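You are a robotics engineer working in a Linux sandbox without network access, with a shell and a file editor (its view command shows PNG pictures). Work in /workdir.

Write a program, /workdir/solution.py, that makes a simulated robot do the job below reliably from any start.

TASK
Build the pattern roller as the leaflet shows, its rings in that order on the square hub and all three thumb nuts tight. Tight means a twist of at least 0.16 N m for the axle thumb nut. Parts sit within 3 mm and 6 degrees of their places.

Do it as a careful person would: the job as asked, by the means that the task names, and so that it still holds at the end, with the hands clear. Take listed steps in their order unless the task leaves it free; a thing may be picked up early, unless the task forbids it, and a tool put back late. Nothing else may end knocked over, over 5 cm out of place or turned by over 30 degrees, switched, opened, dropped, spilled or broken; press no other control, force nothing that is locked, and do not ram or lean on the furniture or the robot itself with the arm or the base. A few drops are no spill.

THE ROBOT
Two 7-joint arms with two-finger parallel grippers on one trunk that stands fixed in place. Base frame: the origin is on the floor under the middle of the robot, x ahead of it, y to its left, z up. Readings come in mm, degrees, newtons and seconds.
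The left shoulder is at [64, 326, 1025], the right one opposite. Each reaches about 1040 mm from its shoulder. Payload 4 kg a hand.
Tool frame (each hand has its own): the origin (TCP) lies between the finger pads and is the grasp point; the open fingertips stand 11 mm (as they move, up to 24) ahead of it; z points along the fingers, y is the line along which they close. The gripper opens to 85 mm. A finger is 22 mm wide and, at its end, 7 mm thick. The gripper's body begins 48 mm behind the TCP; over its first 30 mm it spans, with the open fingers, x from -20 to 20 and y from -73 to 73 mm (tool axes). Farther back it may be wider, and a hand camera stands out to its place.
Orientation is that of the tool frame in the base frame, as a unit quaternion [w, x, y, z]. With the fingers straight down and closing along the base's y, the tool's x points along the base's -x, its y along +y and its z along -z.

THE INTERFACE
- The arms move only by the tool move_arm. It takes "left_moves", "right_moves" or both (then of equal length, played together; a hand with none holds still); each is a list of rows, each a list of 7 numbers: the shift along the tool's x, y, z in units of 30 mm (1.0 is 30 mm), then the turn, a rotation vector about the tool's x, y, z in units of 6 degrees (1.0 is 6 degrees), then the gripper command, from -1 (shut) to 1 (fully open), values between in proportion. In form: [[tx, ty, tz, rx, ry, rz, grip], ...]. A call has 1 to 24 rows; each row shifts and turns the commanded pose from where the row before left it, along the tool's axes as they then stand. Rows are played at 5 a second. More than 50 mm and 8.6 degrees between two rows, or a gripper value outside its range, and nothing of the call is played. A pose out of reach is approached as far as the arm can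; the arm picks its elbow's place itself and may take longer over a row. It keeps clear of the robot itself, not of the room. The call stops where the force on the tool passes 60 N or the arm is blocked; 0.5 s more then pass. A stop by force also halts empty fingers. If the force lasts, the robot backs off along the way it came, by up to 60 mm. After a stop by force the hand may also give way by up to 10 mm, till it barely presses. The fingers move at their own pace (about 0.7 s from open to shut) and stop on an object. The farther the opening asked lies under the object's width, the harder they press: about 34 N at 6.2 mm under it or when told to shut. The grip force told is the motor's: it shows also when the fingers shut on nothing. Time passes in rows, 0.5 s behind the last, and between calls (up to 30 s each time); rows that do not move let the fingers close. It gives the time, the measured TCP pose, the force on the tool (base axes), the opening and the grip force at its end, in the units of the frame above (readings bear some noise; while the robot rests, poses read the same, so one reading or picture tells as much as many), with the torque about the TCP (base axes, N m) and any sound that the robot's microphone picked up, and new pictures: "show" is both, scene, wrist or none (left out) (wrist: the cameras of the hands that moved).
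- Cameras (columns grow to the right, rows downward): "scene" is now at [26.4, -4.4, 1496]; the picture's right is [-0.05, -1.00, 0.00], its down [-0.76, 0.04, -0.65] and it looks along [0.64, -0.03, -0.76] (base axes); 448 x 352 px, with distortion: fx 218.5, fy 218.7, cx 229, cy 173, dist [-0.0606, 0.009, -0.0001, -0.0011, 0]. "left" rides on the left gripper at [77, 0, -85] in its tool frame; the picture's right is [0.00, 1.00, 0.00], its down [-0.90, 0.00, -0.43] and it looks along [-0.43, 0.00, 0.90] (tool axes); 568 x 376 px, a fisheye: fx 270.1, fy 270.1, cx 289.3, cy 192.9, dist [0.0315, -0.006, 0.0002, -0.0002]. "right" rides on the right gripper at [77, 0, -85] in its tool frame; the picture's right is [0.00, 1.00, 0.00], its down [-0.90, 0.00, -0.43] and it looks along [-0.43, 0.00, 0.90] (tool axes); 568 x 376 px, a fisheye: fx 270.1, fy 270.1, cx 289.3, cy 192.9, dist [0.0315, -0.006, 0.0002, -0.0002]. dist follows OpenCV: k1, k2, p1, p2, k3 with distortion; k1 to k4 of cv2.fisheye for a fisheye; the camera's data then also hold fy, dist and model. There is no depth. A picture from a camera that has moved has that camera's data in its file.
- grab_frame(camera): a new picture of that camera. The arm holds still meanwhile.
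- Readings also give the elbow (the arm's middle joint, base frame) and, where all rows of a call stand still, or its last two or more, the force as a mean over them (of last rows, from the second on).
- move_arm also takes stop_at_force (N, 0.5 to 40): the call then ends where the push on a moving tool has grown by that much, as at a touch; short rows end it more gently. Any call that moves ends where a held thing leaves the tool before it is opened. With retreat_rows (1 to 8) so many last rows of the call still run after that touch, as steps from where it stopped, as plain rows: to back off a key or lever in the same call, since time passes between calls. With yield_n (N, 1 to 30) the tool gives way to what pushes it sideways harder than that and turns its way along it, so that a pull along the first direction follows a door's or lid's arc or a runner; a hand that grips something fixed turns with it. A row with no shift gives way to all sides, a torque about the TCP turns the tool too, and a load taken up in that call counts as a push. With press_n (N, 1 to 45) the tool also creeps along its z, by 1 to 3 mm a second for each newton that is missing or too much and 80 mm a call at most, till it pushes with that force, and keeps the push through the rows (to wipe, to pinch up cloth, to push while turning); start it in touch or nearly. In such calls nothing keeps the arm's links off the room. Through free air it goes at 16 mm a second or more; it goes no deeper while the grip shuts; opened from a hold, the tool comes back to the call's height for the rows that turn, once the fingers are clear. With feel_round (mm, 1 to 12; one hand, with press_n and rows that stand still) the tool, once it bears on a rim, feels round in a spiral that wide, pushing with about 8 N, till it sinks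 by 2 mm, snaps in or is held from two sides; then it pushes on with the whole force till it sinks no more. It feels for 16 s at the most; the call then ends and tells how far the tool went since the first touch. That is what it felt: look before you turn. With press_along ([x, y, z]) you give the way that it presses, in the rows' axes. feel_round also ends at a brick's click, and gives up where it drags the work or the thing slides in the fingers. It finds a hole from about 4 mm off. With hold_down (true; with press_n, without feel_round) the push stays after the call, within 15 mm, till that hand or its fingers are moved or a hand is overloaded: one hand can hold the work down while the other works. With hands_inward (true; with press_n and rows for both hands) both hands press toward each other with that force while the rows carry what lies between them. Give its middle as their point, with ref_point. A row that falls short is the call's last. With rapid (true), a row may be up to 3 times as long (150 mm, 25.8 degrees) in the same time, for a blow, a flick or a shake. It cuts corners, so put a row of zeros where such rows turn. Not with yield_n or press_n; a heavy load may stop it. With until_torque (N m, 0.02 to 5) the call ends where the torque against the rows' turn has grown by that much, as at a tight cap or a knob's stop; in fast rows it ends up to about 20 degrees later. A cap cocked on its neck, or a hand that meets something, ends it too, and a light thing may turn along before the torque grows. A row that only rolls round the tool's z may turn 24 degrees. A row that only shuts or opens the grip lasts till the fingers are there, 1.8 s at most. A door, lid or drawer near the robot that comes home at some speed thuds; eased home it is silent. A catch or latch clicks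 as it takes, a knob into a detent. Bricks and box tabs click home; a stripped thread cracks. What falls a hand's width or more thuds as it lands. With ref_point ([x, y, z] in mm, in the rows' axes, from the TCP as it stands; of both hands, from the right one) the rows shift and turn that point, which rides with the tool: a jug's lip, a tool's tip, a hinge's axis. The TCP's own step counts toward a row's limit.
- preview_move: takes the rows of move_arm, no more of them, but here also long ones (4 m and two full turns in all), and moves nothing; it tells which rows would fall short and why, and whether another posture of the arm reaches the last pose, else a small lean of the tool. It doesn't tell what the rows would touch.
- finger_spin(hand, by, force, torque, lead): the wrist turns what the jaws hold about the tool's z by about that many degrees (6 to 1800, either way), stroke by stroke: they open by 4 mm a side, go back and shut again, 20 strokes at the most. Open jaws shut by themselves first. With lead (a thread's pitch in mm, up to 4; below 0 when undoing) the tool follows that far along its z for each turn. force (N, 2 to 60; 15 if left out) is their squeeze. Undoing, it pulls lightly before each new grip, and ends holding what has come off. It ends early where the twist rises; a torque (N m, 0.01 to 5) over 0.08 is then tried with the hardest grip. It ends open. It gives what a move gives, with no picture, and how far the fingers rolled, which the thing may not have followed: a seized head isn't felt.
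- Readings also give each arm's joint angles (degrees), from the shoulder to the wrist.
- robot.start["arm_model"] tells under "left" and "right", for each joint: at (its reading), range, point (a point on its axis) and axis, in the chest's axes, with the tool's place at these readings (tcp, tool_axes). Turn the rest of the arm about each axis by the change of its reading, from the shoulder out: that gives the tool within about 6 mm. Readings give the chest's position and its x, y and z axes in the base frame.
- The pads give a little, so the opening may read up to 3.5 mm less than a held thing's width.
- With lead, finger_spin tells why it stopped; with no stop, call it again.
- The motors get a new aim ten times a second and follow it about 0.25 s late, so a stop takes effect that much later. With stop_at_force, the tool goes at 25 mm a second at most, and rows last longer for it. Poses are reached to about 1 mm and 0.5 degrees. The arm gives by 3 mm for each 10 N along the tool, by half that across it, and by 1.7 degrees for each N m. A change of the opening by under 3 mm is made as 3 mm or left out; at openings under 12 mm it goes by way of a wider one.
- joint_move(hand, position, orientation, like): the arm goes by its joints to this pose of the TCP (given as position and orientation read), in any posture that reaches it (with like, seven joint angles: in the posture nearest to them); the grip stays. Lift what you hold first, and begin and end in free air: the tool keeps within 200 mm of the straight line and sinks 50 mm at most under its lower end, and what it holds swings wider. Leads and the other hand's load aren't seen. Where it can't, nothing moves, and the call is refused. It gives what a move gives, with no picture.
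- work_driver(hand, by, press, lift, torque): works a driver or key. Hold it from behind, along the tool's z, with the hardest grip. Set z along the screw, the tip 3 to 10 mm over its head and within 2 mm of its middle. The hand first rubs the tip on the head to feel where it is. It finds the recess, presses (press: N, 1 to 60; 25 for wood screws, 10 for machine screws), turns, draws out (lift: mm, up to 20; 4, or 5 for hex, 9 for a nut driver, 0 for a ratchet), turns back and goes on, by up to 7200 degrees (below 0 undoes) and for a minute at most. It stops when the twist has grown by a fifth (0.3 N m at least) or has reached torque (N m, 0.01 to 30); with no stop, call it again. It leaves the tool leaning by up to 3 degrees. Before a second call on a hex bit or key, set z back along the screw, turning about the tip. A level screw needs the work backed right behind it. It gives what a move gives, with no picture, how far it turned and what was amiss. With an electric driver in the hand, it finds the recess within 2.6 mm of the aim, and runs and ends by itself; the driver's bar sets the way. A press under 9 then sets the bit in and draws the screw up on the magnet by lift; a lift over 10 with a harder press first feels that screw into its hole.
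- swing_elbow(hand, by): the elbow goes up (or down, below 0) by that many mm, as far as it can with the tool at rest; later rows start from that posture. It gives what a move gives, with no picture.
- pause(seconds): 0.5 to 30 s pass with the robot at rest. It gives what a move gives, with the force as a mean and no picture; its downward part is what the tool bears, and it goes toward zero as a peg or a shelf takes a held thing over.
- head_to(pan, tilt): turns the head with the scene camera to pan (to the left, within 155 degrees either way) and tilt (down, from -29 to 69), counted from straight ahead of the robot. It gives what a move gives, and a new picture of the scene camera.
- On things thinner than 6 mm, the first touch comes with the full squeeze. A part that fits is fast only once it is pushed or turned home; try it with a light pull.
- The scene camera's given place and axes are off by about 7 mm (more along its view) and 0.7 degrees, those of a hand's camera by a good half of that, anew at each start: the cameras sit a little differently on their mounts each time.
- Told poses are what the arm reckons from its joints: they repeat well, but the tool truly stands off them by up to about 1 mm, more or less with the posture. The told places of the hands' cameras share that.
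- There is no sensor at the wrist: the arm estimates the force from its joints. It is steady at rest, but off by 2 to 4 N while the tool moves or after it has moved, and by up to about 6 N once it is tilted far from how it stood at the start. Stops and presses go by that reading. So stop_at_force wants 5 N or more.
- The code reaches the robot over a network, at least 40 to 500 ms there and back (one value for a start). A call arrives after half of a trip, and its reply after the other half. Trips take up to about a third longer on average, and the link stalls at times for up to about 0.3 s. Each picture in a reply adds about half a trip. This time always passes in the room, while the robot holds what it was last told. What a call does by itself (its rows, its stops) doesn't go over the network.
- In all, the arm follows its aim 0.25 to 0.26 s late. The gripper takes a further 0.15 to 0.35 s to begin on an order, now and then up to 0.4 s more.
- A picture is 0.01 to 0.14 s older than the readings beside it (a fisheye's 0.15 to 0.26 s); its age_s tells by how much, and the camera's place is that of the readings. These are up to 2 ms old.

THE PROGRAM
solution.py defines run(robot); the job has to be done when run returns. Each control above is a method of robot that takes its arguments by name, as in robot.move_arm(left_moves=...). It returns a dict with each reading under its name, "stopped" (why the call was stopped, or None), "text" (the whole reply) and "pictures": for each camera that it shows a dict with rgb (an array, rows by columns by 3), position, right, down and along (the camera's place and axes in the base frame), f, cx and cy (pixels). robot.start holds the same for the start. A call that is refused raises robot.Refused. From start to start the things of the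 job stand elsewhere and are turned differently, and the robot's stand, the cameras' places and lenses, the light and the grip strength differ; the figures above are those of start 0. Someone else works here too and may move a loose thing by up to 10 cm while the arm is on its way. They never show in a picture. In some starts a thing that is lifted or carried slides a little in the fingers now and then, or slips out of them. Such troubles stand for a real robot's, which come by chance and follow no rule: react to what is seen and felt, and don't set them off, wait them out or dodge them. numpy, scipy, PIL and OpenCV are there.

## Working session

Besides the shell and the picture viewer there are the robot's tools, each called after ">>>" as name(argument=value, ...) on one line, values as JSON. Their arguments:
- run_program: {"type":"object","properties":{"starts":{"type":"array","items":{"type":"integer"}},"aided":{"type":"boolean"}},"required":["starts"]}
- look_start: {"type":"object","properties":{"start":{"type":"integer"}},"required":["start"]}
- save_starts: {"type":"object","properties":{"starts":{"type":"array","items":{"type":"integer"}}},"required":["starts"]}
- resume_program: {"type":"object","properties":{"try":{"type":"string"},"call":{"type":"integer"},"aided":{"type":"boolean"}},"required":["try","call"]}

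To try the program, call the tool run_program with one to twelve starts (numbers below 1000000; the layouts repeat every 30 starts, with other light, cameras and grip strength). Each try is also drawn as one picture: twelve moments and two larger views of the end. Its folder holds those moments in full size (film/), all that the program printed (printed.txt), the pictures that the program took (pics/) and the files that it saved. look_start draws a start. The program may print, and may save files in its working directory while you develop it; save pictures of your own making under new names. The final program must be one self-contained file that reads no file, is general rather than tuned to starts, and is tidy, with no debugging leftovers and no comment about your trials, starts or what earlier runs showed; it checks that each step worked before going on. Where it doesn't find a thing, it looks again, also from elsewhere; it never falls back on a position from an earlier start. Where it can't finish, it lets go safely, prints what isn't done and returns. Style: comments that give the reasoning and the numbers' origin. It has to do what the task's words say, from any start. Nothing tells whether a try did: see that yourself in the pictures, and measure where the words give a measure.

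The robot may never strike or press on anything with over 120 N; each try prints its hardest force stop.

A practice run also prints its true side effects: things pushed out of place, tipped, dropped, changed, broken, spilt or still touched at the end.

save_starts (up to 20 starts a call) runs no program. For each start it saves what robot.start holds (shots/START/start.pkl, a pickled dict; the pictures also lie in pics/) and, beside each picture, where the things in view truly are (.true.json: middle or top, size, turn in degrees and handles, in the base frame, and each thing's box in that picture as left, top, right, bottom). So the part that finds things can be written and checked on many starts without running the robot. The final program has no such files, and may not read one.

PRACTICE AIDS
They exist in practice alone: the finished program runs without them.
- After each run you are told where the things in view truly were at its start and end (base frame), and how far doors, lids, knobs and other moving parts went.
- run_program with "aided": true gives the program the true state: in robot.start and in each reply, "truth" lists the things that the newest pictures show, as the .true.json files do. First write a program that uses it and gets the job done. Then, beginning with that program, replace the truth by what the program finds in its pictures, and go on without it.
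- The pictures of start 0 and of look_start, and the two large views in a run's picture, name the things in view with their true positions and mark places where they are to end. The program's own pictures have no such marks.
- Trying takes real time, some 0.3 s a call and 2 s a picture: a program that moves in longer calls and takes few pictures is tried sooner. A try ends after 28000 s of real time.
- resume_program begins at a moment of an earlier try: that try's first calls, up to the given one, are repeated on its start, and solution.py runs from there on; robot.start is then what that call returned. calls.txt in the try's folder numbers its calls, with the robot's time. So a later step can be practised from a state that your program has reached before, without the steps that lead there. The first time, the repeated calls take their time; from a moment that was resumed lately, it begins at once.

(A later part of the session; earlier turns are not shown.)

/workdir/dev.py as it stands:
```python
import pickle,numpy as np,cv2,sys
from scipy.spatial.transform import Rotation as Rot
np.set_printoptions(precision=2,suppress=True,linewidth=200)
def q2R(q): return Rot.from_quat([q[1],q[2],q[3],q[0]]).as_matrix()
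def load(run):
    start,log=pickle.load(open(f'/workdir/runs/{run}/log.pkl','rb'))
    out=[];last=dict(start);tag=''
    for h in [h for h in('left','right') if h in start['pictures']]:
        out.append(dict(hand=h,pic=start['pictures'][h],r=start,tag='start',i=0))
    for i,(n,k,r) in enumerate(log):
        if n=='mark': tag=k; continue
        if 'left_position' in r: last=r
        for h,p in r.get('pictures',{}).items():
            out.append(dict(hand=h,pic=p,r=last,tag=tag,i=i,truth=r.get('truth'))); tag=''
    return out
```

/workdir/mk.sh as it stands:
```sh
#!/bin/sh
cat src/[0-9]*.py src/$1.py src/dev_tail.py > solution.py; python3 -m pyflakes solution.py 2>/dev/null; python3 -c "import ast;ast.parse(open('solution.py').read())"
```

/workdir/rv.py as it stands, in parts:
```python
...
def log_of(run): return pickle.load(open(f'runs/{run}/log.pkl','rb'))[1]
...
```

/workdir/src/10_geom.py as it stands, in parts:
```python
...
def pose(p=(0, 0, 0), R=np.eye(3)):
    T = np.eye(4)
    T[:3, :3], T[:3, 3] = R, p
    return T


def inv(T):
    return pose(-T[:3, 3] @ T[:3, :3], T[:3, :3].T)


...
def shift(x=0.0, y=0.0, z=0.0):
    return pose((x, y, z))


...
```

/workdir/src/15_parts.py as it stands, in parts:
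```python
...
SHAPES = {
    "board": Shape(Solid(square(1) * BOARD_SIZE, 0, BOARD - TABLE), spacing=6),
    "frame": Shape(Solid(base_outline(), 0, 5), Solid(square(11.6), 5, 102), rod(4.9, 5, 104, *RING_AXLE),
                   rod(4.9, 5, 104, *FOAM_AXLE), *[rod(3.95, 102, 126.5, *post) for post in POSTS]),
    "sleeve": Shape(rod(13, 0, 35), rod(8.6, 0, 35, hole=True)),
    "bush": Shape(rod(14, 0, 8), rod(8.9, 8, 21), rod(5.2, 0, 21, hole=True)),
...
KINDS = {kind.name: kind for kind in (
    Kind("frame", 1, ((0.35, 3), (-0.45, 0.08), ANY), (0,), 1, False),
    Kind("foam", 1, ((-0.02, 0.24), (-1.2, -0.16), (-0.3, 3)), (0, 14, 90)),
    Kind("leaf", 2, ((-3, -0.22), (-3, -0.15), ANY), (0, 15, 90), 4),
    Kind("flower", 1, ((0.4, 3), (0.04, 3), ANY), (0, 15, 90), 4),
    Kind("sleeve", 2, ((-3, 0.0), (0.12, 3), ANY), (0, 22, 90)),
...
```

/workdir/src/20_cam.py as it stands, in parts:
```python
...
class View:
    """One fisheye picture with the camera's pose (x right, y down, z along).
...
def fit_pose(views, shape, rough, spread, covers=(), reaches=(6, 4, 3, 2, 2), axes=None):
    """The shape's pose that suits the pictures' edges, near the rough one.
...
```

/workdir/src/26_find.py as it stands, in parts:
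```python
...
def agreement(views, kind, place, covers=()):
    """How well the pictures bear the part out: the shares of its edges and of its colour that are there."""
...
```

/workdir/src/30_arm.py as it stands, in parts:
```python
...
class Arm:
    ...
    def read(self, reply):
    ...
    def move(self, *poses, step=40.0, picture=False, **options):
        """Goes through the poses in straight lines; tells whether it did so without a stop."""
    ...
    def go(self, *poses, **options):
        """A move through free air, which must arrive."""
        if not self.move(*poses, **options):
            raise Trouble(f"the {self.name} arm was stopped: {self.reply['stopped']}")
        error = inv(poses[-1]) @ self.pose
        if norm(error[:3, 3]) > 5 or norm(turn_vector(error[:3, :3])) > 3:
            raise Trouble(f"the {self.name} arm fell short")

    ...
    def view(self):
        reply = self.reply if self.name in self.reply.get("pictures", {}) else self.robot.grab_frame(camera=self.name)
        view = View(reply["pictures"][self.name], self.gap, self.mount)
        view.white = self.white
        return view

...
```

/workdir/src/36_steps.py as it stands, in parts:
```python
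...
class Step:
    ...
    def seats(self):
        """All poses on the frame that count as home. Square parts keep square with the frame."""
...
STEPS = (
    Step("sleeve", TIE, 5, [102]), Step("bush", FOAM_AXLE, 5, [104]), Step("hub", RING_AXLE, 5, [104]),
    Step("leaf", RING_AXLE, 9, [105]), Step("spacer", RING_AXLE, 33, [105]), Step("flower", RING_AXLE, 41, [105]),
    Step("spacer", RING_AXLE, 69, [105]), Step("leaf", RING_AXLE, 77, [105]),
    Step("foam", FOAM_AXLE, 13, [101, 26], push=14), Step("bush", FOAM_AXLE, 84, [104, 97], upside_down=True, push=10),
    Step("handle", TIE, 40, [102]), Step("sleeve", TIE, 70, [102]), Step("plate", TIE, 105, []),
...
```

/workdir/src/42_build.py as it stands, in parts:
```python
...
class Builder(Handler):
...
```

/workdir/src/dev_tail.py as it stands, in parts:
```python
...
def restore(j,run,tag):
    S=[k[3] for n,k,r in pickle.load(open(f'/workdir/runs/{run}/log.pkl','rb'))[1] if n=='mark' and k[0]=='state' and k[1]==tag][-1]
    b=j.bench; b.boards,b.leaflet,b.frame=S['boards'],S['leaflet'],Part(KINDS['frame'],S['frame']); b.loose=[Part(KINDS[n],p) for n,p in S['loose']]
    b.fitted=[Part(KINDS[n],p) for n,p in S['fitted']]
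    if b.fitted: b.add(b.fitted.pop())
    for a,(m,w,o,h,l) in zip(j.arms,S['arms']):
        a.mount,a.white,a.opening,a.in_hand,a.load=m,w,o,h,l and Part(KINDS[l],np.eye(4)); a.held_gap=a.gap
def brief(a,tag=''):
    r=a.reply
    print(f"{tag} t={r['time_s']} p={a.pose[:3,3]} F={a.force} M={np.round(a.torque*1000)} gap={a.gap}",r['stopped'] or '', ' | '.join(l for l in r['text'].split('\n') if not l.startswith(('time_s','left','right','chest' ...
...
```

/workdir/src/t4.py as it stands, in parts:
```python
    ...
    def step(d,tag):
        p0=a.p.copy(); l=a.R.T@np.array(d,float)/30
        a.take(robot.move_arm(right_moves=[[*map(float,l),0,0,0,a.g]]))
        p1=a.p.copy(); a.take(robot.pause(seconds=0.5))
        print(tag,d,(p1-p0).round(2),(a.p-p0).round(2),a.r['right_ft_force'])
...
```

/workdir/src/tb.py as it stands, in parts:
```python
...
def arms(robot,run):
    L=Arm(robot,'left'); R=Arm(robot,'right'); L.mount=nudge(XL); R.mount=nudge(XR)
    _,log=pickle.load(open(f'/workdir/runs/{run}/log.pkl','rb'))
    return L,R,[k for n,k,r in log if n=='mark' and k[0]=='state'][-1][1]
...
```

```bash
cd /workdir && cat src/40_job.py src/42_build.py src/dev_tail.py src/t9.py res.py rv.py
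```

```text
# ---------------------------------------------------------------- handling the parts

def ahead_of(tool):
    """The level direction toward which the hand's camera side faces."""
    return unit(np.cross(EZ, tool[:3, 1]))


def distance_between(a, b, kind):
    """How far two poses of a part are apart: at its middle (mm) and in their turn (degrees)."""
    turned = norm(turn_vector(a[:3, :3].T @ b[:3, :3])) if kind.fold else angle_between(a[:3, 2], b[:3, 2])
    return norm(apply(a, kind.shape.middle) - apply(b, kind.shape.middle)), turned


class Handler:
    """Looks for parts, takes them up and sets them down."""

    def __init__(self, robot):
        self.robot, self.bench = robot, Bench()
        self.arms = [Arm(robot, "left"), Arm(robot, "right")]

    def note(self, *words):
        print(f"{max(arm.reply['time_s'] for arm in self.arms):.0f}", *words)

    def use(self, arm):
        """Sends the other arm home before this one moves."""
        for other in self.arms:
            if other is not arm and norm(other.pose[:2, 3] - other.home[:2, 3]) > 40:
                other.park()

    def survey(self, arm, raised=0.0):
        self.use(arm)
        arm.opening, views = 85.0, []
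        arm.park()
        for (x, y, z), azimuth, lean in SURVEY:
            arm.move(camera_at((x, y * arm.side, z + raised), azimuth * arm.side, lean), picture=True)
            views.append(arm.view())
        return views

    def first_look(self):
        """Calibrates both hand cameras on the table's stains, and finds all that stands on it."""
        bench, views = self.bench, []
        for arm in self.arms:
            arm.jump(arm.home)
        for arm in self.arms:
            own = self.survey(arm)
            arm.white = table_tint(own)
            for view in own:
                view.white = arm.white
            arm.mount = calibrate(own)
            views += own
        bench.boards = find_boards(views)
        bench.leaflet = find_leaflet(views, bench.boards)
        self.take_stock(views)

    def look_again(self, raised=0.0):
        self.take_stock([view for arm in self.arms for view in self.survey(arm, raised)])

    def take_stock(self, views):
        """Finds the frame and the loose parts anew; those that still lie where they did need no search."""
        bench, cells = self.bench, table_cells(self.bench.boards)
        places = [bench.frame.pose] if bench.frame else []
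        frame = [judged(views, bench.built, place, bench.loose) for place in places]
        if not frame or frame[0].score < DOUBTFUL:
            spots = likely_cells(views, KINDS["frame"], cells)
            frame += [judged(views, bench.built, place, []) for _, place in
                      rough_places(views, bench.built, [0], spots, bench.boards)[:12]]
        frame = max(frame, key=lambda part: part.score, default=None)
        if not frame or frame.score < DOUBTFUL:
            raise Trouble("the frame wasn't found")
        bench.frame = Part(KINDS["frame"], frame.pose)
        before, bench.loose = bench.loose, []
        for part in before:
            now = judged(views, part.kind, part.pose, bench.parts())
            if now.score > SURE and not any(now.overlaps(other) for other in bench.parts()):
                bench.loose.append(now)
        for kind in KINDS.values():
            missing = kind.count - sum(part.kind is kind for part in bench.parts())
            if missing > 0:
                bench.loose += find_kind(views, kind, missing, cells, bench.boards, bench.parts())
        self.note("stock", f"{frame.score:.2f}", *[f"{p.kind.name[:3]}{p.score * 100:.0f}" for p in bench.loose])

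    def check(self, part, views):
        """Fits a part that rests to close pictures; tells whether it is about where it was thought to be."""
        others = [other for other in self.bench.parts() if other is not part]
        now = judged(views, part.kind, part.pose, others, spread=(4, 4, 1.5, 4, 4, 6))
        now.score = min(now.score, score_of(views[-1:], part.kind, now.pose, covers_of(others, now.middle)))
        moved, turned = distance_between(now.pose, part.pose, part.kind)
        self.note(f"  look {part.kind.name} s{now.score:.2f} moved {moved:.1f} {turned:.1f}")
        if now.score < DOUBTFUL:
            raise Trouble(f"the {part.kind.name} is no longer where it was")
        part.pose = laid_flat(now, self.bench.boards)
        return moved < 4 and turned < 8

    def take(self, part, goals, allowed=None):
        """Picks the part up with a grip that suits one of the goals, and gives the plan.

        It looks twice on the way down, because the part may have been moved meanwhile.
        """
        for _ in range(4):
            plan = best_plan(self.bench, self.arms, part, goals, allowed)
            if not plan:
                raise Trouble(f"there is no room to grip the {part.kind.name}")
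            arm, tool = plan.arm, part.pose @ plan.grip
            self.note(f" plan {part.kind.name} {arm.name} cost {plan.cost:.1f} at {part.middle.round()} tilt {angle_between(part.pose[:3, 2], EZ):.0f} pick {desc(tool)} put {desc(plan.goal @ plan.grip)}")
            self.use(arm)
            if np.abs(arm.joints[[4, 6]]).max() > 100:
                arm.park()
            arm.opening = plan.width + PLAY
            above = at_height(tool, arm.level(tool, tool))
            arm.travel(shift(*-45 * ahead_of(tool)) @ above, then=(above, tool, above), picture=True)
            views = [arm.view()]
            if not self.check(part, views):
                continue
            tool = part.pose @ plan.grip
            arm.go(at_height(tool, above[2, 3]), shift(z=35) @ tool, step=25, picture=True)
            if self.check(part, views + [arm.view()]):
                self.close_on(part, plan)
                return plan
        raise Trouble(f"the {part.kind.name} doesn't keep still")

    def close_on(self, part, plan):
        arm, tool = plan.arm, part.pose @ plan.grip
        arm.move(shift(z=25) @ tool, shift(z=5) @ tool, shift(z=2.5) @ tool, tool, stop_at_force=8)
        short = norm(arm.pose[:3, 3] - tool[:3, 3])
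        # The foam is soft: it is squeezed by 15 mm, with a few newtons, and springs back.
        soft = part.kind.name == "foam"
        if short < 3:
            arm.open_to(plan.width - 15 if soft else 0)
        self.note(f"  grip short {short:.1f} gap {arm.gap} {arm.squeeze}N F{arm.force} {arm.reply['stopped'] or ''}")
        # The pads give, so the opening reads up to 3.5 mm under the width.
        if short >= 3 or not (arm.squeeze > 1.5 if soft else -5 < arm.gap - plan.width < 2):
            self.bench.failed_grips.append(tool)
            arm.open_to(plan.width + PLAY)
            raise Trouble(f"the fingers didn't get round the {part.kind.name}")
        # Closing has centred the part between the pads; along them it is where it was.
        arm.load, arm.held_gap = part, arm.opening if soft else arm.gap
        arm.in_hand = shift(*(inv(arm.pose) @ tool)[:3, 3] * [1, 0, 1]) @ inv(plan.grip)
        if part is not self.bench.frame:
            self.bench.loose.remove(part)
        arm.go(shift(z=18) @ arm.pose, step=9)

    def measure_in_hand(self, arm, view):
        """Fits the held part's pose. Between the pads it can only slide, and turn about their normal or its own axis."""
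        kind, place = arm.load.kind, arm.pose @ arm.in_hand
        arm.check_load()
        closing = arm.pose[:3, 1]
        across = unit(np.cross(closing, place[:3, 2]))
        pads = arm.pose[:3, 3] + arm.pose[:3, 2] * 10
        axes = pose(pads, np.c_[across, closing, np.cross(across, closing)])
        spread = (2, 0.4, 2, 0.4, 3, 3 if kind.name in ("leaf", "flower", "spacer") else 0.4)
        best = Part(kind, place, -1)
        for slid, tipped in ((0, 0), (5, 0), (0, 10), (0, -10), (5, 10), (5, -10), (10, 0), (15, 0), (0, 20), (0, -20)):
            start = shift(z=-slid) @ about(pads, turn(tipped * closing)) @ place
            fitted = fit_pose([view], kind.shape, start, spread, (), (8, 6, 4, 3, 2, 2), axes)
            best = max(best, Part(kind, fitted, agreement([view], kind, fitted)[0]), key=lambda part: part.score)
            if best.score > 0.6:
                break
        change = inv(axes) @ best.pose @ inv(place) @ axes
        self.note(f"  hand s{best.score:.2f} {change[:3, 3]} {turn_vector(change[:3, :3])}")
        if best.score < 0.4:
            raise Trouble(f"the {kind.name} sits askew in the fingers")
        arm.in_hand = inv(arm.pose) @ best.pose

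    def let_go(self, arm):
        """Opens the fingers a little and lifts the hand straight off; gives the part at the pose where it was left."""
        part, arm.load = arm.load, None
        part.pose = arm.pose @ arm.in_hand
        arm.open_to((55 if part.kind.name == "foam" else arm.gap) + PLAY)
        arm.go(shift(z=20) @ arm.pose, step=10)
        return part

    def set_down(self, arm, goal):
        tool = goal @ inv(arm.in_hand)
        arm.travel(shift(z=25) @ tool, then=(tool,), tops=self.bench.tops(arm.load), picture=True)
        self.measure_in_hand(arm, arm.view())
        tool = goal @ inv(arm.in_hand)
        arm.move(*[shift(z=z) @ tool for z in (20, 6, 4, 2, 0.5, -1)], stop_at_force=7)
        self.note(f"  down {arm.pose[:3, 3] - tool[:3, 3]} F{arm.force} {arm.reply['stopped'] or ''}")
        part = self.let_go(arm)
        part.pose = laid_flat(part, self.bench.boards)
        if part is not self.bench.frame:
            self.bench.loose.append(part)

    def spare_places(self, part, like):
        """Goals near the frame where a part can be stood up for a new grip, turned as much like a pose as may be."""
        side = np.sign(part.middle[1])
        spots = [(x, y, (np.hypot(x - 590, y - 150 * side) / 150) ** 2)
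                 for x in range(530, 740, 20) for y in range(-320, 321, 20)]
        outline = part.kind.shape.corners
        turns = [turn(yaw * EZ) @ like[:3, :3] for yaw in ALL_ROUND]
        if part.kind.flips:
            turns += [R @ turn(180 * EX) for R in turns]
        best = sorted(self.bench.resting_places(part, turns[:1], spots, outline, 70), key=lambda goal: goal[1])[:4]
        spots = [(*apply(place, part.kind.shape.middle)[:2], cost) for place, cost in best]
        return [(place, cost + (part.kind.fold == 1) * (angle_between(place[:3, 0], like[:3, 0]) / 60) ** 2)
                for place, cost in self.bench.resting_places(part, turns, spots, outline, 70)]

    def fetch(self, parts, goals, allowed=None):
        """Takes the handiest of these parts, if need be by way of standing it up elsewhere; gives the plan."""
        def cost(part):
            plan = best_plan(self.bench, self.arms, part, goals, allowed)
            return plan.cost if plan else 99 + part.middle[0]

        part = min(parts, key=cost)
        for limit in (6, 9):
            if cost(part) > limit:
                plan = self.take(part, self.spare_places(part, goals[0][0]))
                self.set_down(plan.arm, plan.goal)
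        return self.take(part, goals, allowed)


# ---------------------------------------------------------------- building

# With the frame's axles this far to the left of straight ahead, each arm works its posts at its natural azimuth.
FRAME_HEADING = 45
# Where to try next (mm) when a part has landed on a rim instead of going over it: two rings of six and twelve.
PECKS = np.vstack([[0, 0], circle(0.9, sides=6), circle(1.8, sides=12)])


class Builder(Handler):
    def place_frame(self):
        """Sets the frame between the boards, near enough for a vertical hand to reach all its posts."""
        bench = self.bench
        middle = (bench.boards[0][1, 3] + bench.boards[1][1, 3]) / 2
        spots = [(x, y, ((x - 585) / 40) ** 2 + (y / 60) ** 2)
                 for x in range(565, 690, 15) for y in middle + np.arange(-90, 91, 15)]
        outline = np.vstack([SHAPES["frame"].corners, apply(spin(180), SHAPES["handle"].corners)])
        goals = bench.resting_places(bench.frame, [turn(FRAME_HEADING * EZ)], spots, outline, 100)
        if not goals:
            raise Trouble("there is no free place for the frame")
        plan = self.fetch([bench.frame], sorted(goals, key=lambda goal: goal[1])[:5])
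        self.set_down(plan.arm, plan.goal)

    def measure_frame(self, view, covers=()):
        bench = self.bench
        covers = [*covers, *covers_of(bench.loose, bench.frame.middle)]
        place = fit_pose([view], bench.built.shape, bench.frame.pose, (4, 4, 0.7, 0, 0, 4), covers, (9, 6, 4, 3, 2, 2))
        score = score_of([view], bench.built, place, covers)
        self.note(f"  frame s{score:.2f} {place[:3, 3] - bench.frame.pose[:3, 3]} {heading(place[:3, 0]):.1f}")
        if score < 0.4:
            raise Trouble("the frame is no longer where it was")
        bench.frame.pose = place

    def sight(self, arm, step, seat):
        """Looks at the held part and the frame in one picture, so that the camera's errors drop out of the aim.

        The part waits right over its post, where the camera looks through its bore and a slip does least harm.
        """
        tool = self.bench.frame.pose @ seat @ inv(arm.in_hand)
        above = shift(z=THREAD_TOP + 12 - step.seat) @ tool
        arm.travel(above, then=(tool, above), tops=self.bench.tops(None), picture=True)
        view = arm.view()
        self.measure_in_hand(arm, view)
        self.measure_frame(view, [(step.kind.shape, arm.pose @ arm.in_hand)])

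    def confirm(self, arm, step, seat):
        """Looks at the part on its post from above and aside, where a wrong height shows as a shift."""
        bench = self.bench
        above = at_height(arm.pose, max(arm.pose[2, 3], arm.level(arm.pose, arm.pose)))
        arm.move(above, shift(*-65 * ahead_of(above)) @ above, picture=True)
        view, others = arm.view(), bench.parts()
        bench.add(Part(step.kind, seat))
        self.measure_frame(view)
        place, covers = bench.frame.pose @ seat, covers_of(bench.parts()[:-1], bench.frame.middle)
        fitted = fit_pose([view], step.kind.shape, place, (0.5, 0.5, 5, 0, 0, 3 * bool(step.kind.fold)), covers)
        self.note(f"  confirm {agreement([view], step.kind, place, covers)[0]:.2f} {agreement([view], step.kind, fitted, covers)[0]:.2f} {fitted[:3, 3] - place[:3, 3]} {heading((fitted @ inv(place))[:3, 0]):.1f}")

    def lower(self, arm, step, seat, depth):
        """Lowers the held part over its post until its lower face is at the depth, pecking round where it lands on a rim."""
        home = self.bench.frame.pose @ seat @ inv(arm.in_hand)

        def tool(height, offset):
            return shift(*offset, height - step.seat) @ home

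        def height():
            foot = apply(seat, [0, 0, 0])[2] - step.seat
            return (arm.pose @ arm.in_hand)[2, 3] - foot - self.bench.frame.pose[2, 3]

        # The last stretch before the tip already goes down, so the joints' friction lags as it will from there on.
        arm.go(tool(THREAD_TOP + 6, (0, 0)), step=4)
        centre, peck, stuck = np.zeros(2), 0, np.inf
        for _ in range(40):
            offset = centre + PECKS[peck]
            # A stop takes hold a quarter of a second late: rows of 1.5 mm keep the push at a rim under 12 N.
            marks = [z for z in np.arange(height() - 1.5, depth - 2.5, -1.5)
                     if min(abs(z - gate) for gate in (*step.gates, depth)) < 4.5]
            free = arm.move(*[tool(z, offset) for z in marks + [depth - 2.5]], stop_at_force=step.push + 5 * (peck > 6))
            self.note(f"  lower h{height():.1f}/{depth} off{offset} err{arm.pose[:2, 3] - home[:2, 3] - offset} F{arm.force} M{arm.torque} {'' if free else arm.reply['stopped'][:30]}")
            arm.check_load()
            if height() < depth + 3:
                return
            if height() < stuck - 4:
                centre, peck, stuck = offset, 0, height()
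            peck += 1
            if peck == len(PECKS):
                break
            arm.move(tool(stuck + 4, offset), tool(stuck + 4, centre + PECKS[peck]))
        raise Trouble(f"the {step.kind.name} doesn't go down its post")

    def fit(self, step):
        bench = self.bench
        parts = [part for part in bench.loose if part.kind is step.kind]
        if not parts:
            raise Trouble(f"the {step.kind.name} wasn't found")
        plan = self.fetch(parts, [(bench.frame.pose @ seat, 0.0) for seat in step.seats()],
                          (lambda tools: np.abs(tools[:, 2, 2]) > 0.999) if step.kind.name == "nut" else None)
        arm, seat = plan.arm, inv(bench.frame.pose) @ plan.goal
        self.sight(arm, step, seat)
        self.lower(arm, step, seat, step.seat)
        self.let_go(arm)
        self.confirm(arm, step, seat)

import pickle,os,traceback
np.set_printoptions(precision=1,suppress=True,linewidth=200)
def desc(T): return f"az{heading(np.cross(EZ,T[:3,1])):.0f}/l{angle_between(T[:3,2],-EZ):.0f}"
class Log:
    def __init__(s,robot):
        s._r=robot; s.start=robot.start; s.Refused=robot.Refused; s.log=[]
    def __getattr__(s,n):
        f=getattr(s._r,n)
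        def g(**k):
            r=f(**k); s.log.append((n,k,r)); return r
        return g
    def mark(s,t): s.log.append(('mark',t,None))
    def save(s): pickle.dump((s.start,s.log),open('log.pkl','wb'))
def dump(j,tag):
    b=j.bench; P=lambda L:[(p.kind.name,p.pose.copy()) for p in L]
    j.robot.mark(('state',tag,max(a.reply['time_s'] for a in j.arms),dict(boards=b.boards,leaflet=b.leaflet,frame=b.frame.pose.copy(),loose=P(b.loose),fitted=P(b.fitted),
        arms=[(a.mount,a.white,a.opening,a.in_hand,a.load and a.load.kind.name) for a in j.arms])))
def restore(j,run,tag):
    S=[k[3] for n,k,r in pickle.load(open(f'/workdir/runs/{run}/log.pkl','rb'))[1] if n=='mark' and k[0]=='state' and k[1]==tag][-1]
    b=j.bench; b.boards,b.leaflet,b.frame=S['boards'],S['leaflet'],Part(KINDS['frame'],S['frame']); b.loose=[Part(KINDS[n],p) for n,p in S['loose']]
    b.fitted=[Part(KINDS[n],p) for n,p in S['fitted']]
    if b.fitted: b.add(b.fitted.pop())
    for a,(m,w,o,h,l) in zip(j.arms,S['arms']):
        a.mount,a.white,a.opening,a.in_hand,a.load=m,w,o,h,l and Part(KINDS[l],np.eye(4)); a.held_gap=a.gap
def brief(a,tag=''):
    r=a.reply
    print(f"{tag} t={r['time_s']} p={a.pose[:3,3]} F={a.force} M={np.round(a.torque*1000)} gap={a.gap}",r['stopped'] or '', ' | '.join(l for l in r['text'].split('\n') if not l.startswith(('time_s','left','right','chest','head','stopped'))))
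def run(robot):
    import sys
    robot=Log(robot); out=sys.stdout; sys.stdout=open('notes.txt','w')
    try: main(robot)
    except Exception: print(traceback.format_exc()[-900:])
    finally:
        robot.save(); sys.stdout.close(); sys.stdout=out; print(''.join(open('notes.txt').readlines()[-TAIL:]))
TAIL=3
def main(robot):
    j=Builder(robot); j.first_look(); dump(j,'look'); j.place_frame()
    for k,st in enumerate(STEPS[:13]):
        dump(j,k); j.note('STEP',k,st)
        for attempt in range(2):
            try: j.fit(st); break
            except Trouble as t:
                j.note('TROUBLE',t)
                if any(a.load for a in j.arms): return
                j.look_again()
        else: return
    dump(j,13)
# python3 res.py RUN TAG LAST -> writes src/tr.py to go on from that step, prints the call number
import sys,pickle
run,tag,last=sys.argv[1],eval(sys.argv[2]),int(sys.argv[3])
t=[k[2] for n,k,r in pickle.load(open(f'runs/{run}/log.pkl','rb'))[1] if n=='mark' and k[0]=='state' and k[1]==tag][-1]
print('call',[l.split()[0] for l in open(f'runs/{run}/calls.txt') if l.split()[0].isdigit() and abs(float(l.split()[1])-t)<.06][0],t)
open('src/tr.py','w').write(f'''TAIL={sys.argv[4] if len(sys.argv)>4 else 40}
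def main(robot):
    j=Builder(robot); restore(j,{run!r},{tag!r})
    for k,st in list(enumerate(STEPS))[{tag}:{last}]:
        dump(j,k); j.note('STEP',k,st)
        try: j.fit(st)
        except Trouble as t:
            j.note('TROUBLE',t)
            if any(a.load for a in j.arms): return
            j.look_again(); j.fit(st)
    dump(j,{last})
''')
from lib import *
def log_of(run): return pickle.load(open(f'runs/{run}/log.pkl','rb'))[1]
def pics(run): return [(r['time_s'],h,p,r) for n,k,r in log_of(run) if n!='mark' for h,p in r.get('pictures',{}).items()]
def calls(run,t0,t1):
    for n,k,r in log_of(run):
        if n!='mark' and t0<=r.get('time_s',-1)<=t1:
            h=k.get('hand') or ('left' if 'left_moves' in k else 'right')
            print(r['time_s'],n,h,len(k.get(h+'_moves',[])),np.array(r[h+'_position']),'gap',r[h+'_finger_gap'],r[h+'_grip_force'],'F',np.array(r[h+'_ft_force']),'J',np.round(r[h+'_joint angles']).astype(int),' | '.join(l for l in r['text'].split('\n') if not l.startswith(('time_s','left','right','chest','head')))[:200])
if __name__=='__main__':
    run,t0,t1=sys.argv[1],float(sys.argv[2]),float(sys.argv[3])
    if 'q' not in sys.argv: calls(run,t0,t1)
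    ims=[cv2.putText(np.ascontiguousarray(p['rgb'][40:,84:484,::-1]),f'{t:.0f} {h}',(4,16),0,.55,(0,0,255),2) for t,h,p,r in pics(run) if t0<=t<=t1]
    if ims: sheet(ims,min(3,len(ims)),'v/s.png')
```

View /workdir/runs/018_start1/film.png

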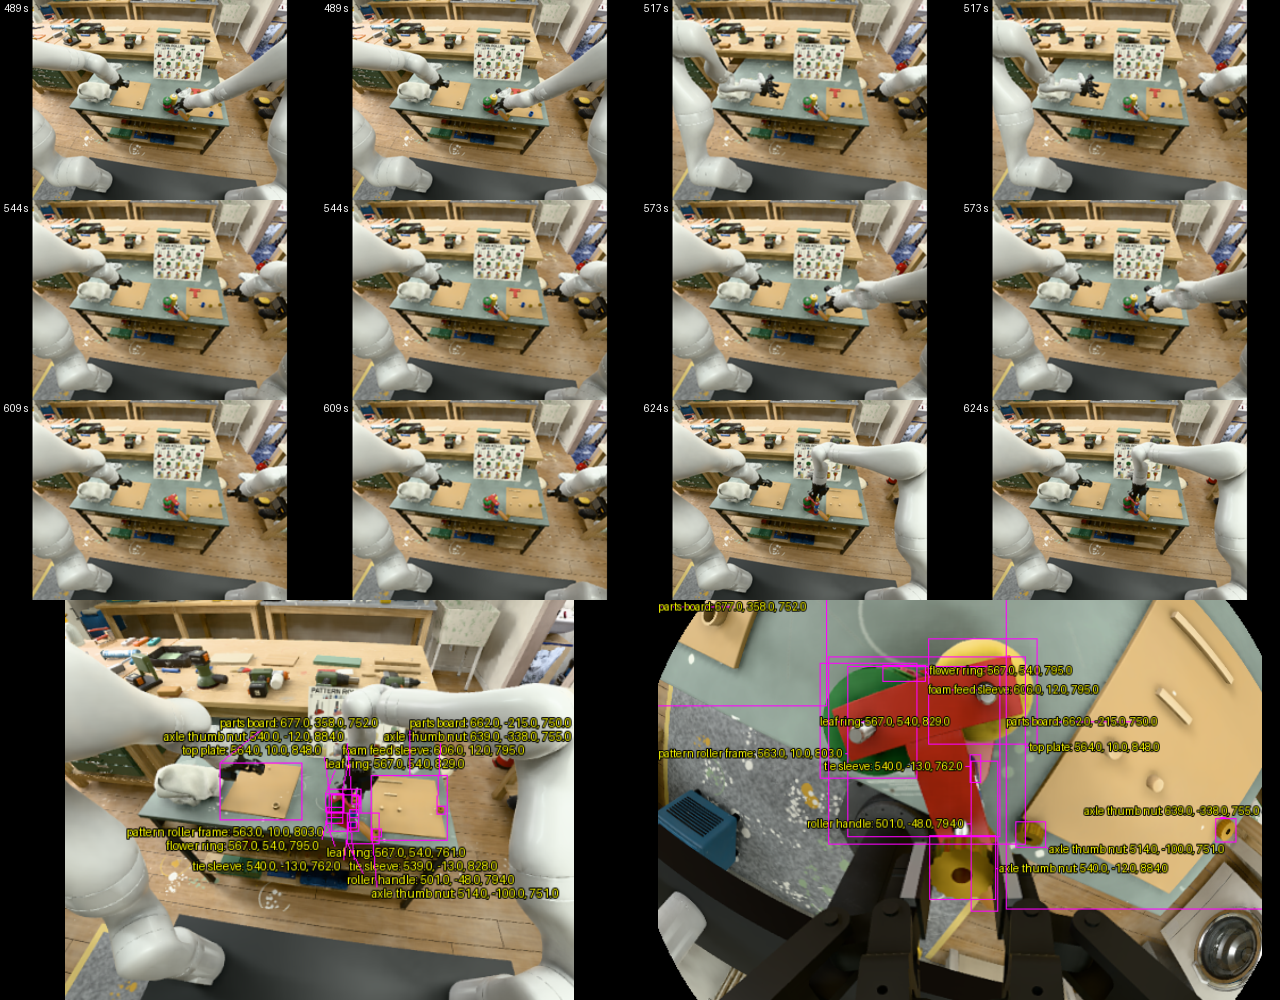

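```bash
cd /workdir && rm -f v/s.png && python3 rv.py 018_start1 586 630 && cat runs/018_start1/calls.txt | tail -5
```

```text
588.0 move_arm right 15 [553.2   2.8 898.2] gap 27.9 43.6 F [-0.5  2.1 -1.3] J [  68   44   61   98  114  -50 -118] 
589.5 move_arm right 2 [553.5   1.5 893.1] gap 27.9 43.7 F [-0.6  0.6  0. ] J [  67   44   60   99  113  -49 -116] 
593.3 move_arm right 12 [554.8   2.2 865.6] gap 27.9 44.0 F [-0.1 -0.3  2.4] J [  66   47   58   99  110  -47 -114] stopped in row 12 (right hand): the force on the tool changed by as much as was asked; the commanded pose now lies on the row's line, as far along as the tool got
594.7 move_arm right 1 [554.8   2.1 865.4] gap 38.7 0.0 F [-0.2 -0.3  1.6] J [  66   47   58   99  110  -47 -114] 
595.8 move_arm right 2 [553.7   2.4 885.8] gap 38.7 0.0 F [-3.   0.8 -1.7] J [  67   45   59   98  113  -49 -117] 
597.5 move_arm right 5 [506.1 -42.4 907.7] gap 38.7 0.0 F [-0.6  1.1  0.5] J [  71   37   62  109  116  -46 -112] 
601.2 move_arm right 8 [ 546.9 -330.3  968. ] gap 38.7 0.0 F [-1.5  0.   0.4] J [  58   28   82  119  118  -41 -121] 
609.3 joint_move right 0 [ 546.2 -330.   967.6] gap 38.7 0.0 F [ 0.6  1.4 -1. ] J [-15  13 -18 117  14  20 -13] 
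611.8 move_arm right 8 [ 573.9 -264.   906.8] gap 38.7 0.0 F [0.  1.3 0.7] J [ -2  37 -17  82  12  63 -17] 
614.2 move_arm right 8 [ 618.9 -266.1  808.4] gap 38.7 0.0 F [0.4 0.1 1.1] J [ -2  49 -14  79  13  54 -16] 
616.7 move_arm right 4 [ 619.9 -264.9  774.2] gap 38.7 0.1 F [-0.6  2.1  1.5] J [ -1  52 -13  80  14  50 -17] 
618.3 move_arm right 1 [ 619.8 -265.   774.2] gap 27.9 43.9 F [-0.5  2.2  1.6] J [ -1  52 -13  80  14  50 -17] 
619.4 move_arm right 2 [ 619.8 -265.   792.9] gap 27.9 43.8 F [-1.   0.5 -1. ] J [ -1  50 -14  79  13  52 -17] 
623.8 move_arm right 17 [540.6 -12.4 902.9] gap 27.9 44.0 F [-0.8  2.4 -0.6] J [ 23  45 -22  69  16  70 -16] 
259 616.7 s move_arm
260 618.3 s move_arm
261 619.4 s move_arm
262 619.7 s preview_move
263 623.8 s move_arm
```

```bash
cd /workdir && cat > src/tn.py <<'EOF'
TAIL=40
def main(robot):
    j=Builder(robot); restore(j,'018_start1','nut')
    a=j.arms[1]; step=STEPS[13]; b=j.bench
    now=inv(b.frame.pose)@a.pose@a.in_hand
    seat=min(step.seats(),key=lambda s:np.abs(s[:3,:3]-now[:3,:3]).sum())
    home=b.frame.pose@seat@inv(a.in_hand)
    H=lambda:(inv(b.frame.pose)@a.pose@a.in_hand@shift(z=7))[:3,3]-[0,0,7]
    T=lambda h:shift(z=h-111)@home
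    a.go(T(133),step=4); brief(a,f'{H()}')
    a.move(*[T(h) for h in np.arange(131,119,-1.0)],stop_at_force=6); brief(a,f'{H()}')
    a.move(a.pose,picture=True); brief(a,f'{H()}')
    for k in range(6):
        a.read(robot.finger_spin(hand='right',by=720,lead=1.25,torque=0.25)); brief(a,f'{H()}')
        a.view()
        if 'twist' in a.reply['text']: break
EOF
./mk.sh tn
```

```text
(no output)
```

>>> resume_program(try="018_start1", call=263)

```text
start 1: the program ran to its end; ended at 1023 s after 15 calls; force stops 0; side effects: none; picture: runs/019_start1/film.png
truly, at the start (base frame, mm): pattern roller frame middle [700.0, 52.0, 803.0], turned 7.0 degrees; square hub middle [800.0, 354.0, 798.0], turned -13.0 degrees; leaf ring middle [583.0, 450.0, 760.0], turned -92.0 degrees; ring spacer middle [681.0, 322.0, 752.0], turned 99.0 degrees; flower ring middle [806.0, 268.0, 762.0], turned 160.0 degrees; ring spacer middle [677.0, 241.0, 752.0], turned 139.0 degrees; leaf ring middle [675.0, 446.0, 760.0], turned -92.0 degrees; flanged bush middle [530.0, 347.0, 756.0], turned 24.0 degrees; foam feed sleeve middle [775.0, 443.0, 790.0], turned -92.0 degrees; flanged bush middle [579.0, 277.0, 760.0], turned -92.0 degrees; tie sleeve middle [541.0, -257.0, 765.0], turned 130.0 degrees; tie sleeve middle [816.0, -85.0, 757.0], turned -68.0 degrees; roller handle middle [763.0, -310.0, 763.0], turned -47.0 degrees; top plate middle [734.0, -155.0, 759.0], turned -90.0 degrees; axle thumb nut middle [639.0, -338.0, 755.0], turned 110.0 degrees; axle thumb nut middle [620.0, -264.0, 755.0], turned 90.0 degrees
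truly, at the end (base frame, mm): pattern roller frame middle [564.0, -8.0, 803.0], turned -98.0 degrees; square hub middle [600.0, 16.0, 795.0], turned -97.0 degrees; leaf ring middle [600.0, 16.0, 829.0], turned 173.0 degrees; flower ring middle [600.0, 16.0, 795.0], turned 83.0 degrees; leaf ring middle [600.0, 16.0, 761.0], turned 173.0 degrees; foam feed sleeve middle [592.0, -41.0, 795.0], turned 179.0 degrees; flanged bush middle [592.0, -41.0, 834.0], turned 161.0 degrees; tie sleeve middle [531.0, -4.0, 828.0], turned 102.0 degrees; tie sleeve middle [532.0, -5.0, 762.0], turned -88.0 degrees; roller handle middle [480.0, 3.0, 794.0], turned -98.0 degrees; top plate middle [564.0, -9.0, 848.0], turned -98.0 degrees; axle thumb nut middle [641.0, -352.0, 755.0], turned 114.0 degrees; axle thumb nut middle [532.0, -4.0, 858.0], turned 69.0 degrees; axle thumb nut middle [495.0, -116.0, 751.0], turned 2.0 degrees; parts board middle [677.0, 358.0, 752.0], turned -92.0 degrees; parts board middle [655.0, -228.0, 750.0], turned -86.0 degrees
[ -0.2  -1.  132.5] t=625.2 p=[540.  -13.1 896.6] F=[-1.8  0.1  0.9] M=[ -80. -280.   60.] gap=27.9  
[  0.    0.  120.5] t=628.4 p=[539.5 -12.2 884.6] F=[-2.2  1.  -1.3] M=[-130. -210.  -80.] gap=27.9  
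[  0.    0.  120.5] t=629.7 p=[539.5 -12.2 884.6] F=[-2.8  0.6 -1.8] M=[-140. -190.  -90.] gap=27.9  
[  1.4   1.2 118.3] t=679.3 p=[538.3 -11.5 882.4] F=[-1.1  1.1 -0.2] M=[ -70. -190.    0.] gap=41.7  fingers rolled: 720.0 | strokes: 5
[ -0.    0.6 116. ] t=739.5 p=[537.5 -12.8 880.1] F=[-2.8  1.   1.8] M=[ 100. -400.  120.] gap=41.7  fingers rolled: 720.0 | strokes: 5
[ -0.1   1.6 114.7] t=800.4 p=[536.9 -12.4 878.8] F=[-2.3  1.8  0.7] M=[-240. -530.  -10.] gap=41.7  fingers rolled: 720.0 | strokes: 5
[ -1.    1.6 116.1] t=867.5 p=[537.6 -12.8 880.2] F=[-1.8  1.8  0.6] M=[-290. -300.  -10.] gap=42.0  fingers rolled: 416.0 | strokes: 7
[  1.4   3.5 117.8] t=941.0 p=[536.5  -9.5 881.9] F=[0.5 0.5 0.7] M=[-240.  -40.  -10.] gap=40.8  fingers rolled: 671.0 | strokes: 8
[  1.    9.  119.6] t=1022.8 p=[534.   -5.9 883.7] F=[-3.4  0.6 -1.7] M=[ -70. -700.  190.] gap=42.0  fingers rolled: 597.0 | strokes: 8
```

```bash
cd /workdir && rm -f v/s.png && python3 rv.py 019_start1 600 1100 && cat runs/019_start1/printed.txt | tail -5; python3 - <<'EOF'
import pickle
L=pickle.load(open('/workdir/runs/019_start1/log.pkl','rb'))[1]
for n,k,r in L:
    if n=='finger_spin': print(r['text']); print({k:v for k,v in r.items() if not k.startswith(('left','right','chest','head','text'))}); break
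EOF
```

```text
625.2 move_arm right 2 [540.  -13.1 896.6] gap 27.9 43.2 F [-1.8  0.1  0.9] J [ 23  46 -22  69  17  69 -16] 
628.4 move_arm right 12 [539.5 -12.2 884.6] gap 27.9 43.5 F [-2.2  1.  -1.3] J [ 23  46 -22  70  17  67 -17] 
629.7 move_arm right 3 [539.5 -12.2 884.6] gap 27.9 43.6 F [-2.8  0.6 -1.8] J [ 23  46 -22  70  17  67 -17] 
679.3 finger_spin right 0 [538.3 -11.5 882.4] gap 41.7 0.0 F [-1.1  1.1 -0.2] J [  50   47   34   73  -26   68 -167] fingers rolled: 720.0 | strokes: 5
739.5 finger_spin right 0 [537.5 -12.8 880.1] gap 41.7 0.1 F [-2.8  1.   1.8] J [  52   47   36   73  -28   68 -166] fingers rolled: 720.0 | strokes: 5
800.4 finger_spin right 0 [536.9 -12.4 878.8] gap 41.7 0.0 F [-2.3  1.8  0.7] J [  52   47   36   73  -28   68 -166] fingers rolled: 720.0 | strokes: 5
867.5 finger_spin right 0 [537.6 -12.8 880.2] gap 42.0 0.0 F [-1.8  1.8  0.6] J [ 37  44   7  73  -6  64 -58] fingers rolled: 416.0 | strokes: 7
941.0 finger_spin right 0 [536.5  -9.5 881.9] gap 40.8 0.0 F [0.5 0.5 0.7] J [  53   48   39   73  -29   70 -171] fingers rolled: 671.0 | strokes: 8
1022.8 finger_spin right 0 [534.   -5.9 883.7] gap 42.0 0.1 F [-3.4  0.6 -1.7] J [ 39  44   8  72  -6  65 -64] fingers rolled: 597.0 | strokes: 8
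time_s: 679.3
left_position: [546.1, 330.0, 968.4]
left_orientation: [0.002, 0.965, 0.001, 0.262]
left_ft_force: [-0.4, 0.2, 0.8]
left_mean force: [-0.38, 0.16, 0.79]
left_ft_torque: [-0.09, 0.09, -0.01]
left_finger_gap: 85.2
left_grip_force: 0.0
left_joint angles: [44.1, 16.3, 55.1, 119.0, 139.3, -26.0, -140.8]
left_elbow: [154.0, 249.9, 1427.1]
right_position: [538.3, -11.5, 882.4]
right_orientation: [-0.003, -0.244, 0.97, 0.003]
right_ft_force: [-1.1, 1.1, -0.2]
right_mean force: [-1.03, 0.85, -0.02]
right_ft_torque: [-0.07, -0.19, 0.0]
right_finger_gap: 41.7
right_grip_force: 0.0
right_joint angles: [50.5, 46.7, 34.1, 72.7, -26.4, 68.5, -166.9]
right_elbow: [260.9, -95.8, 1311.0]
chest position: [0.1, 0.0, 1024.8]
chest axes: [[1.0, 0.0, 0.0], [0.0, 1.0, 0.0], [0.0, 0.0, 1.0]]
head pan, tilt: [7.6, 49.1]
fingers rolled: 720.0
strokes: 5
{'stopped': None, 'time_s': 679.3, 'fingers rolled': 720.0, 'strokes': 5, 'pictures': {}}Traceback (most recent call last):
  File "/workdir/rv.py", line 12, in <module>
    ims=[cv2.putText(np.ascontiguousarray(p['rgb'][40:,84:484,::-1]),f'{t:.0f} {h}',(4,16),0,.55,(0,0,255),2) for t,h,p,r in pics(run) if t0<=t<=t1]
                                                                                                                             ~~~~^^^^^
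  File "/workdir/rv.py", line 3, in pics
    def pics(run): return [(r['time_s'],h,p,r) for n,k,r in log_of(run) if n!='mark' for h,p in r.get('pictures',{}).items()]
                            ~^^^^^^^^^^
KeyError: 'time_s'
```

View /workdir/v/s.png

```text
The path /workdir/v/s.png does not exist. Please provide a valid path.
```

```bash
cd /workdir && python3 - <<'EOF'
import re
s=open('rv.py').read()
s=s.replace("def pics(run): return [(r['time_s'],h,p,r) for n,k,r in log_of(run) if n!='mark' for h,p in r.get('pictures',{}).items()]",
"""def pics(run):
    out=[];t=0
    for n,k,r in log_of(run):
        if n=='mark': continue
        t=r.get('time_s',t); out+=[(t,h,p,r) for h,p in r.get('pictures',{}).items()]
    return out""")
open('rv.py','w').write(s)
EOF
python3 rv.py 019_start1 600 1100 q; python3 - <<'EOF'
import pickle
L=pickle.load(open('/workdir/runs/019_start1/log.pkl','rb'))[1]
for n,k,r in L:
    if n=='grab_frame': print(r.keys(), r['text']); break
for n,k,r in L:
    if n=='finger_spin': print(r['right_orientation'], r['text'].split('head pan')[1])
EOF
```

```text
dict_keys(['stopped', 'text', 'taken', 'pictures']) taken
[-0.003, -0.244, 0.97, 0.003] , tilt: [7.6, 49.1]
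fingers rolled: 720.0
strokes: 5
[0.0, -0.242, 0.97, -0.002] , tilt: [7.6, 49.1]
fingers rolled: 720.0
strokes: 5
[-0.002, -0.243, 0.97, 0.004] , tilt: [7.6, 49.1]
fingers rolled: 720.0
strokes: 5
[-0.003, 0.97, -0.242, 0.0] , tilt: [7.6, 49.1]
fingers rolled: 416.0
strokes: 7
[0.0, -0.195, 0.981, -0.005] , tilt: [7.6, 49.1]
fingers rolled: 671.0
strokes: 8
[0.003, 0.955, -0.296, -0.002] , tilt: [7.6, 49.1]
fingers rolled: 597.0
strokes: 8
```

View /workdir/v/s.png

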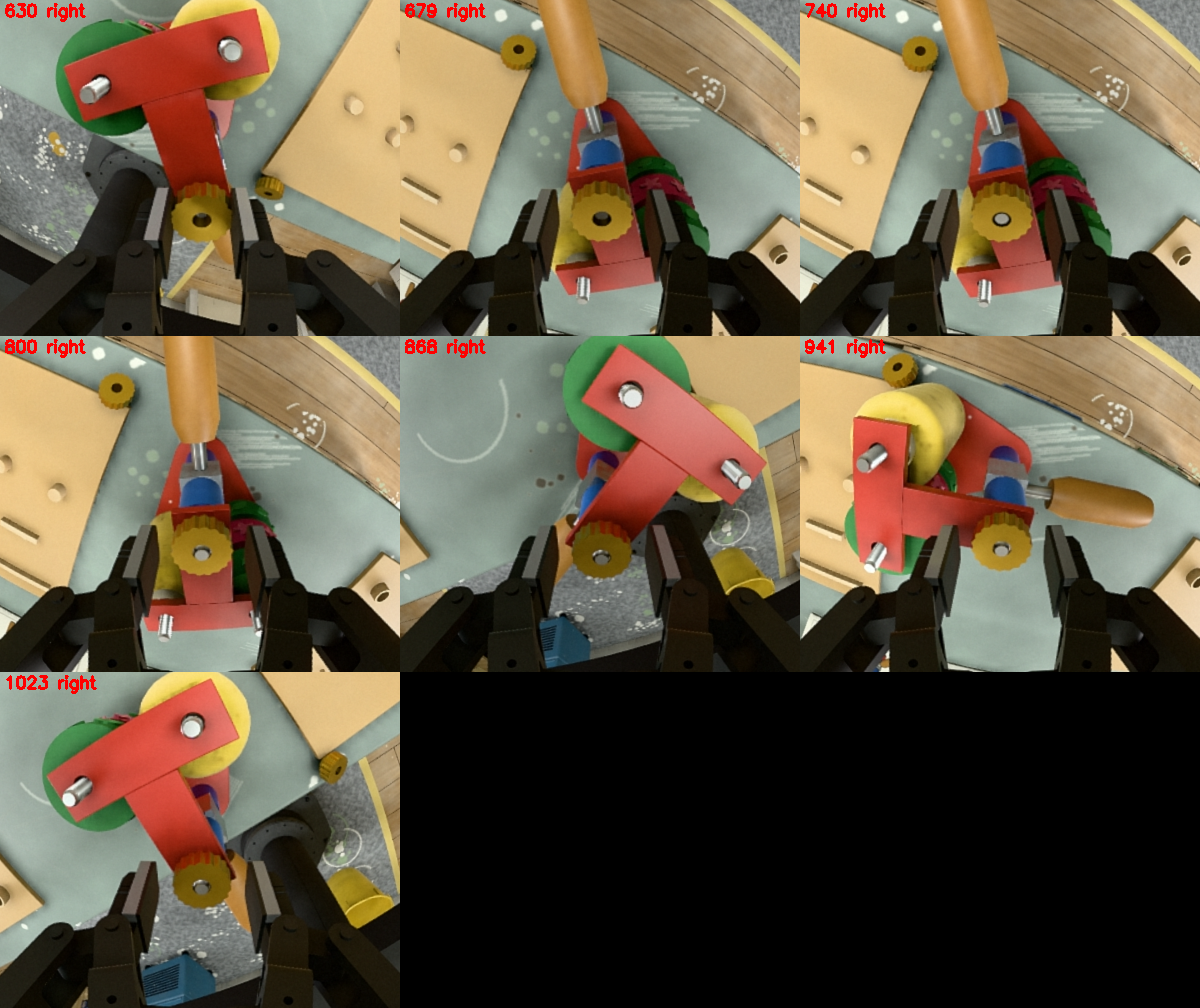

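```bash
cd /workdir && cat lib.py | head -40 && cat > nutm.py <<'EOF'
from rv import *
S=[k[3] for n,k,r in log_of('018_start1') if n=='mark' and k[0]=='state' and k[1]=='nut'][-1]
m,w=S['arms'][1][:2]
for t,h,p,r in pics('019_start1'):
    v=View(p,42,m); v.white=w
    best=[]
    for z in (110,114,118,122):
        pl=S['frame']@shift(z=z)
        f=fit_pose([v],SHAPES['nut'],pl,(2,2,4,0,0,0),(),(8,6,4,3,2,2))
        best.append((agreement([v],KINDS['nut'],f)[0],(inv(S['frame'])@f)[:3,3]))
    s,q=max(best,key=lambda e:e[0]); print(t,round(s,2),q.round(1))
import json,glob
for s in range(30):
    T={}
    for f in glob.glob(f'shots/{s}/pics/*.true.json'):
        d=json.load(open(f)); d=d if isinstance(d,list) else d.get('things',d)
        for e in d:
            if 'board' in e['name'] or 'frame' in e['name']: T[(e['name'],round(e['middle'][1]))]=e
    B=sorted([e for k,e in T.items() if 'board' in k[0]],key=lambda e:-e['middle'][1])
    print(s,[(round(e['middle'][0]),round(e['middle'][1]),round(e.get('turn',e.get('yaw',0)))) for e in B],'gap',round(B[1]['middle'][1]+130),round(B[0]['middle'][1]-130),'edge',round((B[0]['middle'][0]+B[1]['middle'][0])/2-178))
EOF
python3 nutm.py
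```

```text
import glob,pickle,sys
for _f in [f[13:-3] for f in sorted(glob.glob('/workdir/src/[0-9]*.py'))]: exec(compile(open(f'/workdir/src/{_f}.py').read(),_f,'exec'))
from dev import load,q2R
def overlay(view,items,scale=4,pad=14,box=None,res=False):
    pts=[edge_points(view,s,r,c) for s,r,c in items]
    allp=np.vstack([p[1] for p in pts]+[np.zeros((0,2))])
    if box is None:
        if len(allp)==0: allp=np.array([[284,188.]])
        x0,y0=np.maximum(allp.min(0)-pad,0).astype(int); x1,y1=(allp.max(0)+pad).astype(int)
    else: x0,y0,x1,y1=box
    im=view.rgb[y0:y1,x0:x1,::-1].astype(np.uint8)
    if scale>20: scale=scale/max(im.shape[:2])
    im=cv2.resize(im,None,fx=scale,fy=scale,interpolation=cv2.INTER_CUBIC)
    for p in allp: cv2.circle(im,tuple(np.round(((p-[x0,y0]+.5)*scale-.5)*16).astype(int)),int(12),(255,255,0),-1,cv2.LINE_AA,4)
    return im
def sheet(ims,cols,out):
    h=max(i.shape[0] for i in ims); w=max(i.shape[1] for i in ims)
    ims=[cv2.copyMakeBorder(i,0,h-i.shape[0],0,w-i.shape[1],0) for i in ims]
    while len(ims)%cols: ims.append(ims[0]*0)
    cv2.imwrite(out,np.vstack([np.hstack(ims[i:i+cols]) for i in range(0,len(ims),cols)]))
NAME={'patt':'frame','squa':'hub','leaf':'leaf','ring':'spacer','flow':'flower','flan':'bush','foam':'foam','tie ':'sleeve','roll':'handle','top ':'plate','axle':'nut'}
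def survey_of(run):
    E=[e for e in load(run) if e['tag']!='start']; out={}
    for h in('left','right'): out[h]=[View(e['pic'],e['r'][h+'_finger_gap'],np.eye(4)) for e in E if e['hand']==h][:7]
    T={}
    for e in E[:14]:
        for t in e.get('truth') or []: T[(t['name'],tuple(t['centre']))]=dict(t,kind=NAME.get(t['name'][:4]))
    return out,list(T.values())
def runs(p): return sorted((d[5:] for d in glob.glob(f'runs/{p}_start*')),key=lambda d:int(d.split('start')[1]))
def calibrated(run):
    V,T=survey_of(run); X,P=pickle.load(open(f'runs/{run}/cal.pkl','rb'))
    for h in V:
        for v,(p,w) in zip(V[h],P[h]): v.remount(inv(v.told)@p); v.white=w
    return V['left']+V['right'],T
def mosaic(views,z=748):
    A=[from_above(v,z) for v in views]; W=[]
    x,y=np.meshgrid(MAP_CORNER[0]+np.arange(MAP_SIZE[0]),MAP_CORNER[1]+np.arange(MAP_SIZE[1]),indexing='ij')
    for v,(rgb,ok) in zip(views,A): W.append(ok/(1e3+(x-v.eye[0])**2+(y-v.eye[1])**2))
    k=np.argmax(W,0); return np.take_along_axis(np.array([a[0] for a in A]),k[None,...,None],0)[0][...,::-1].astype(np.uint8).copy()
629.7 0.56 [ -1.   -0.3 120.1]
679.3 0.69 [ -0.1   1.6 118. ]
739.5 0.67 [ -0.9   0.7 115.2]
800.4 0.67 [ -0.9   2.4 112.8]
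867.5 0.59 [ -2.2   2.2 115.2]
941.0 0.65 [  0.6   3.9 112.2]
1022.8 0.27 [  1.4  -0.4 123.4]Traceback (most recent call last):
  File "/workdir/nutm.py", line 18, in <module>
    if 'board' in e['name'] or 'frame' in e['name']: T[(e['name'],round(e['middle'][1]))]=e
                                                                        ~^^^^^^^^^^
KeyError: 'middle'
```

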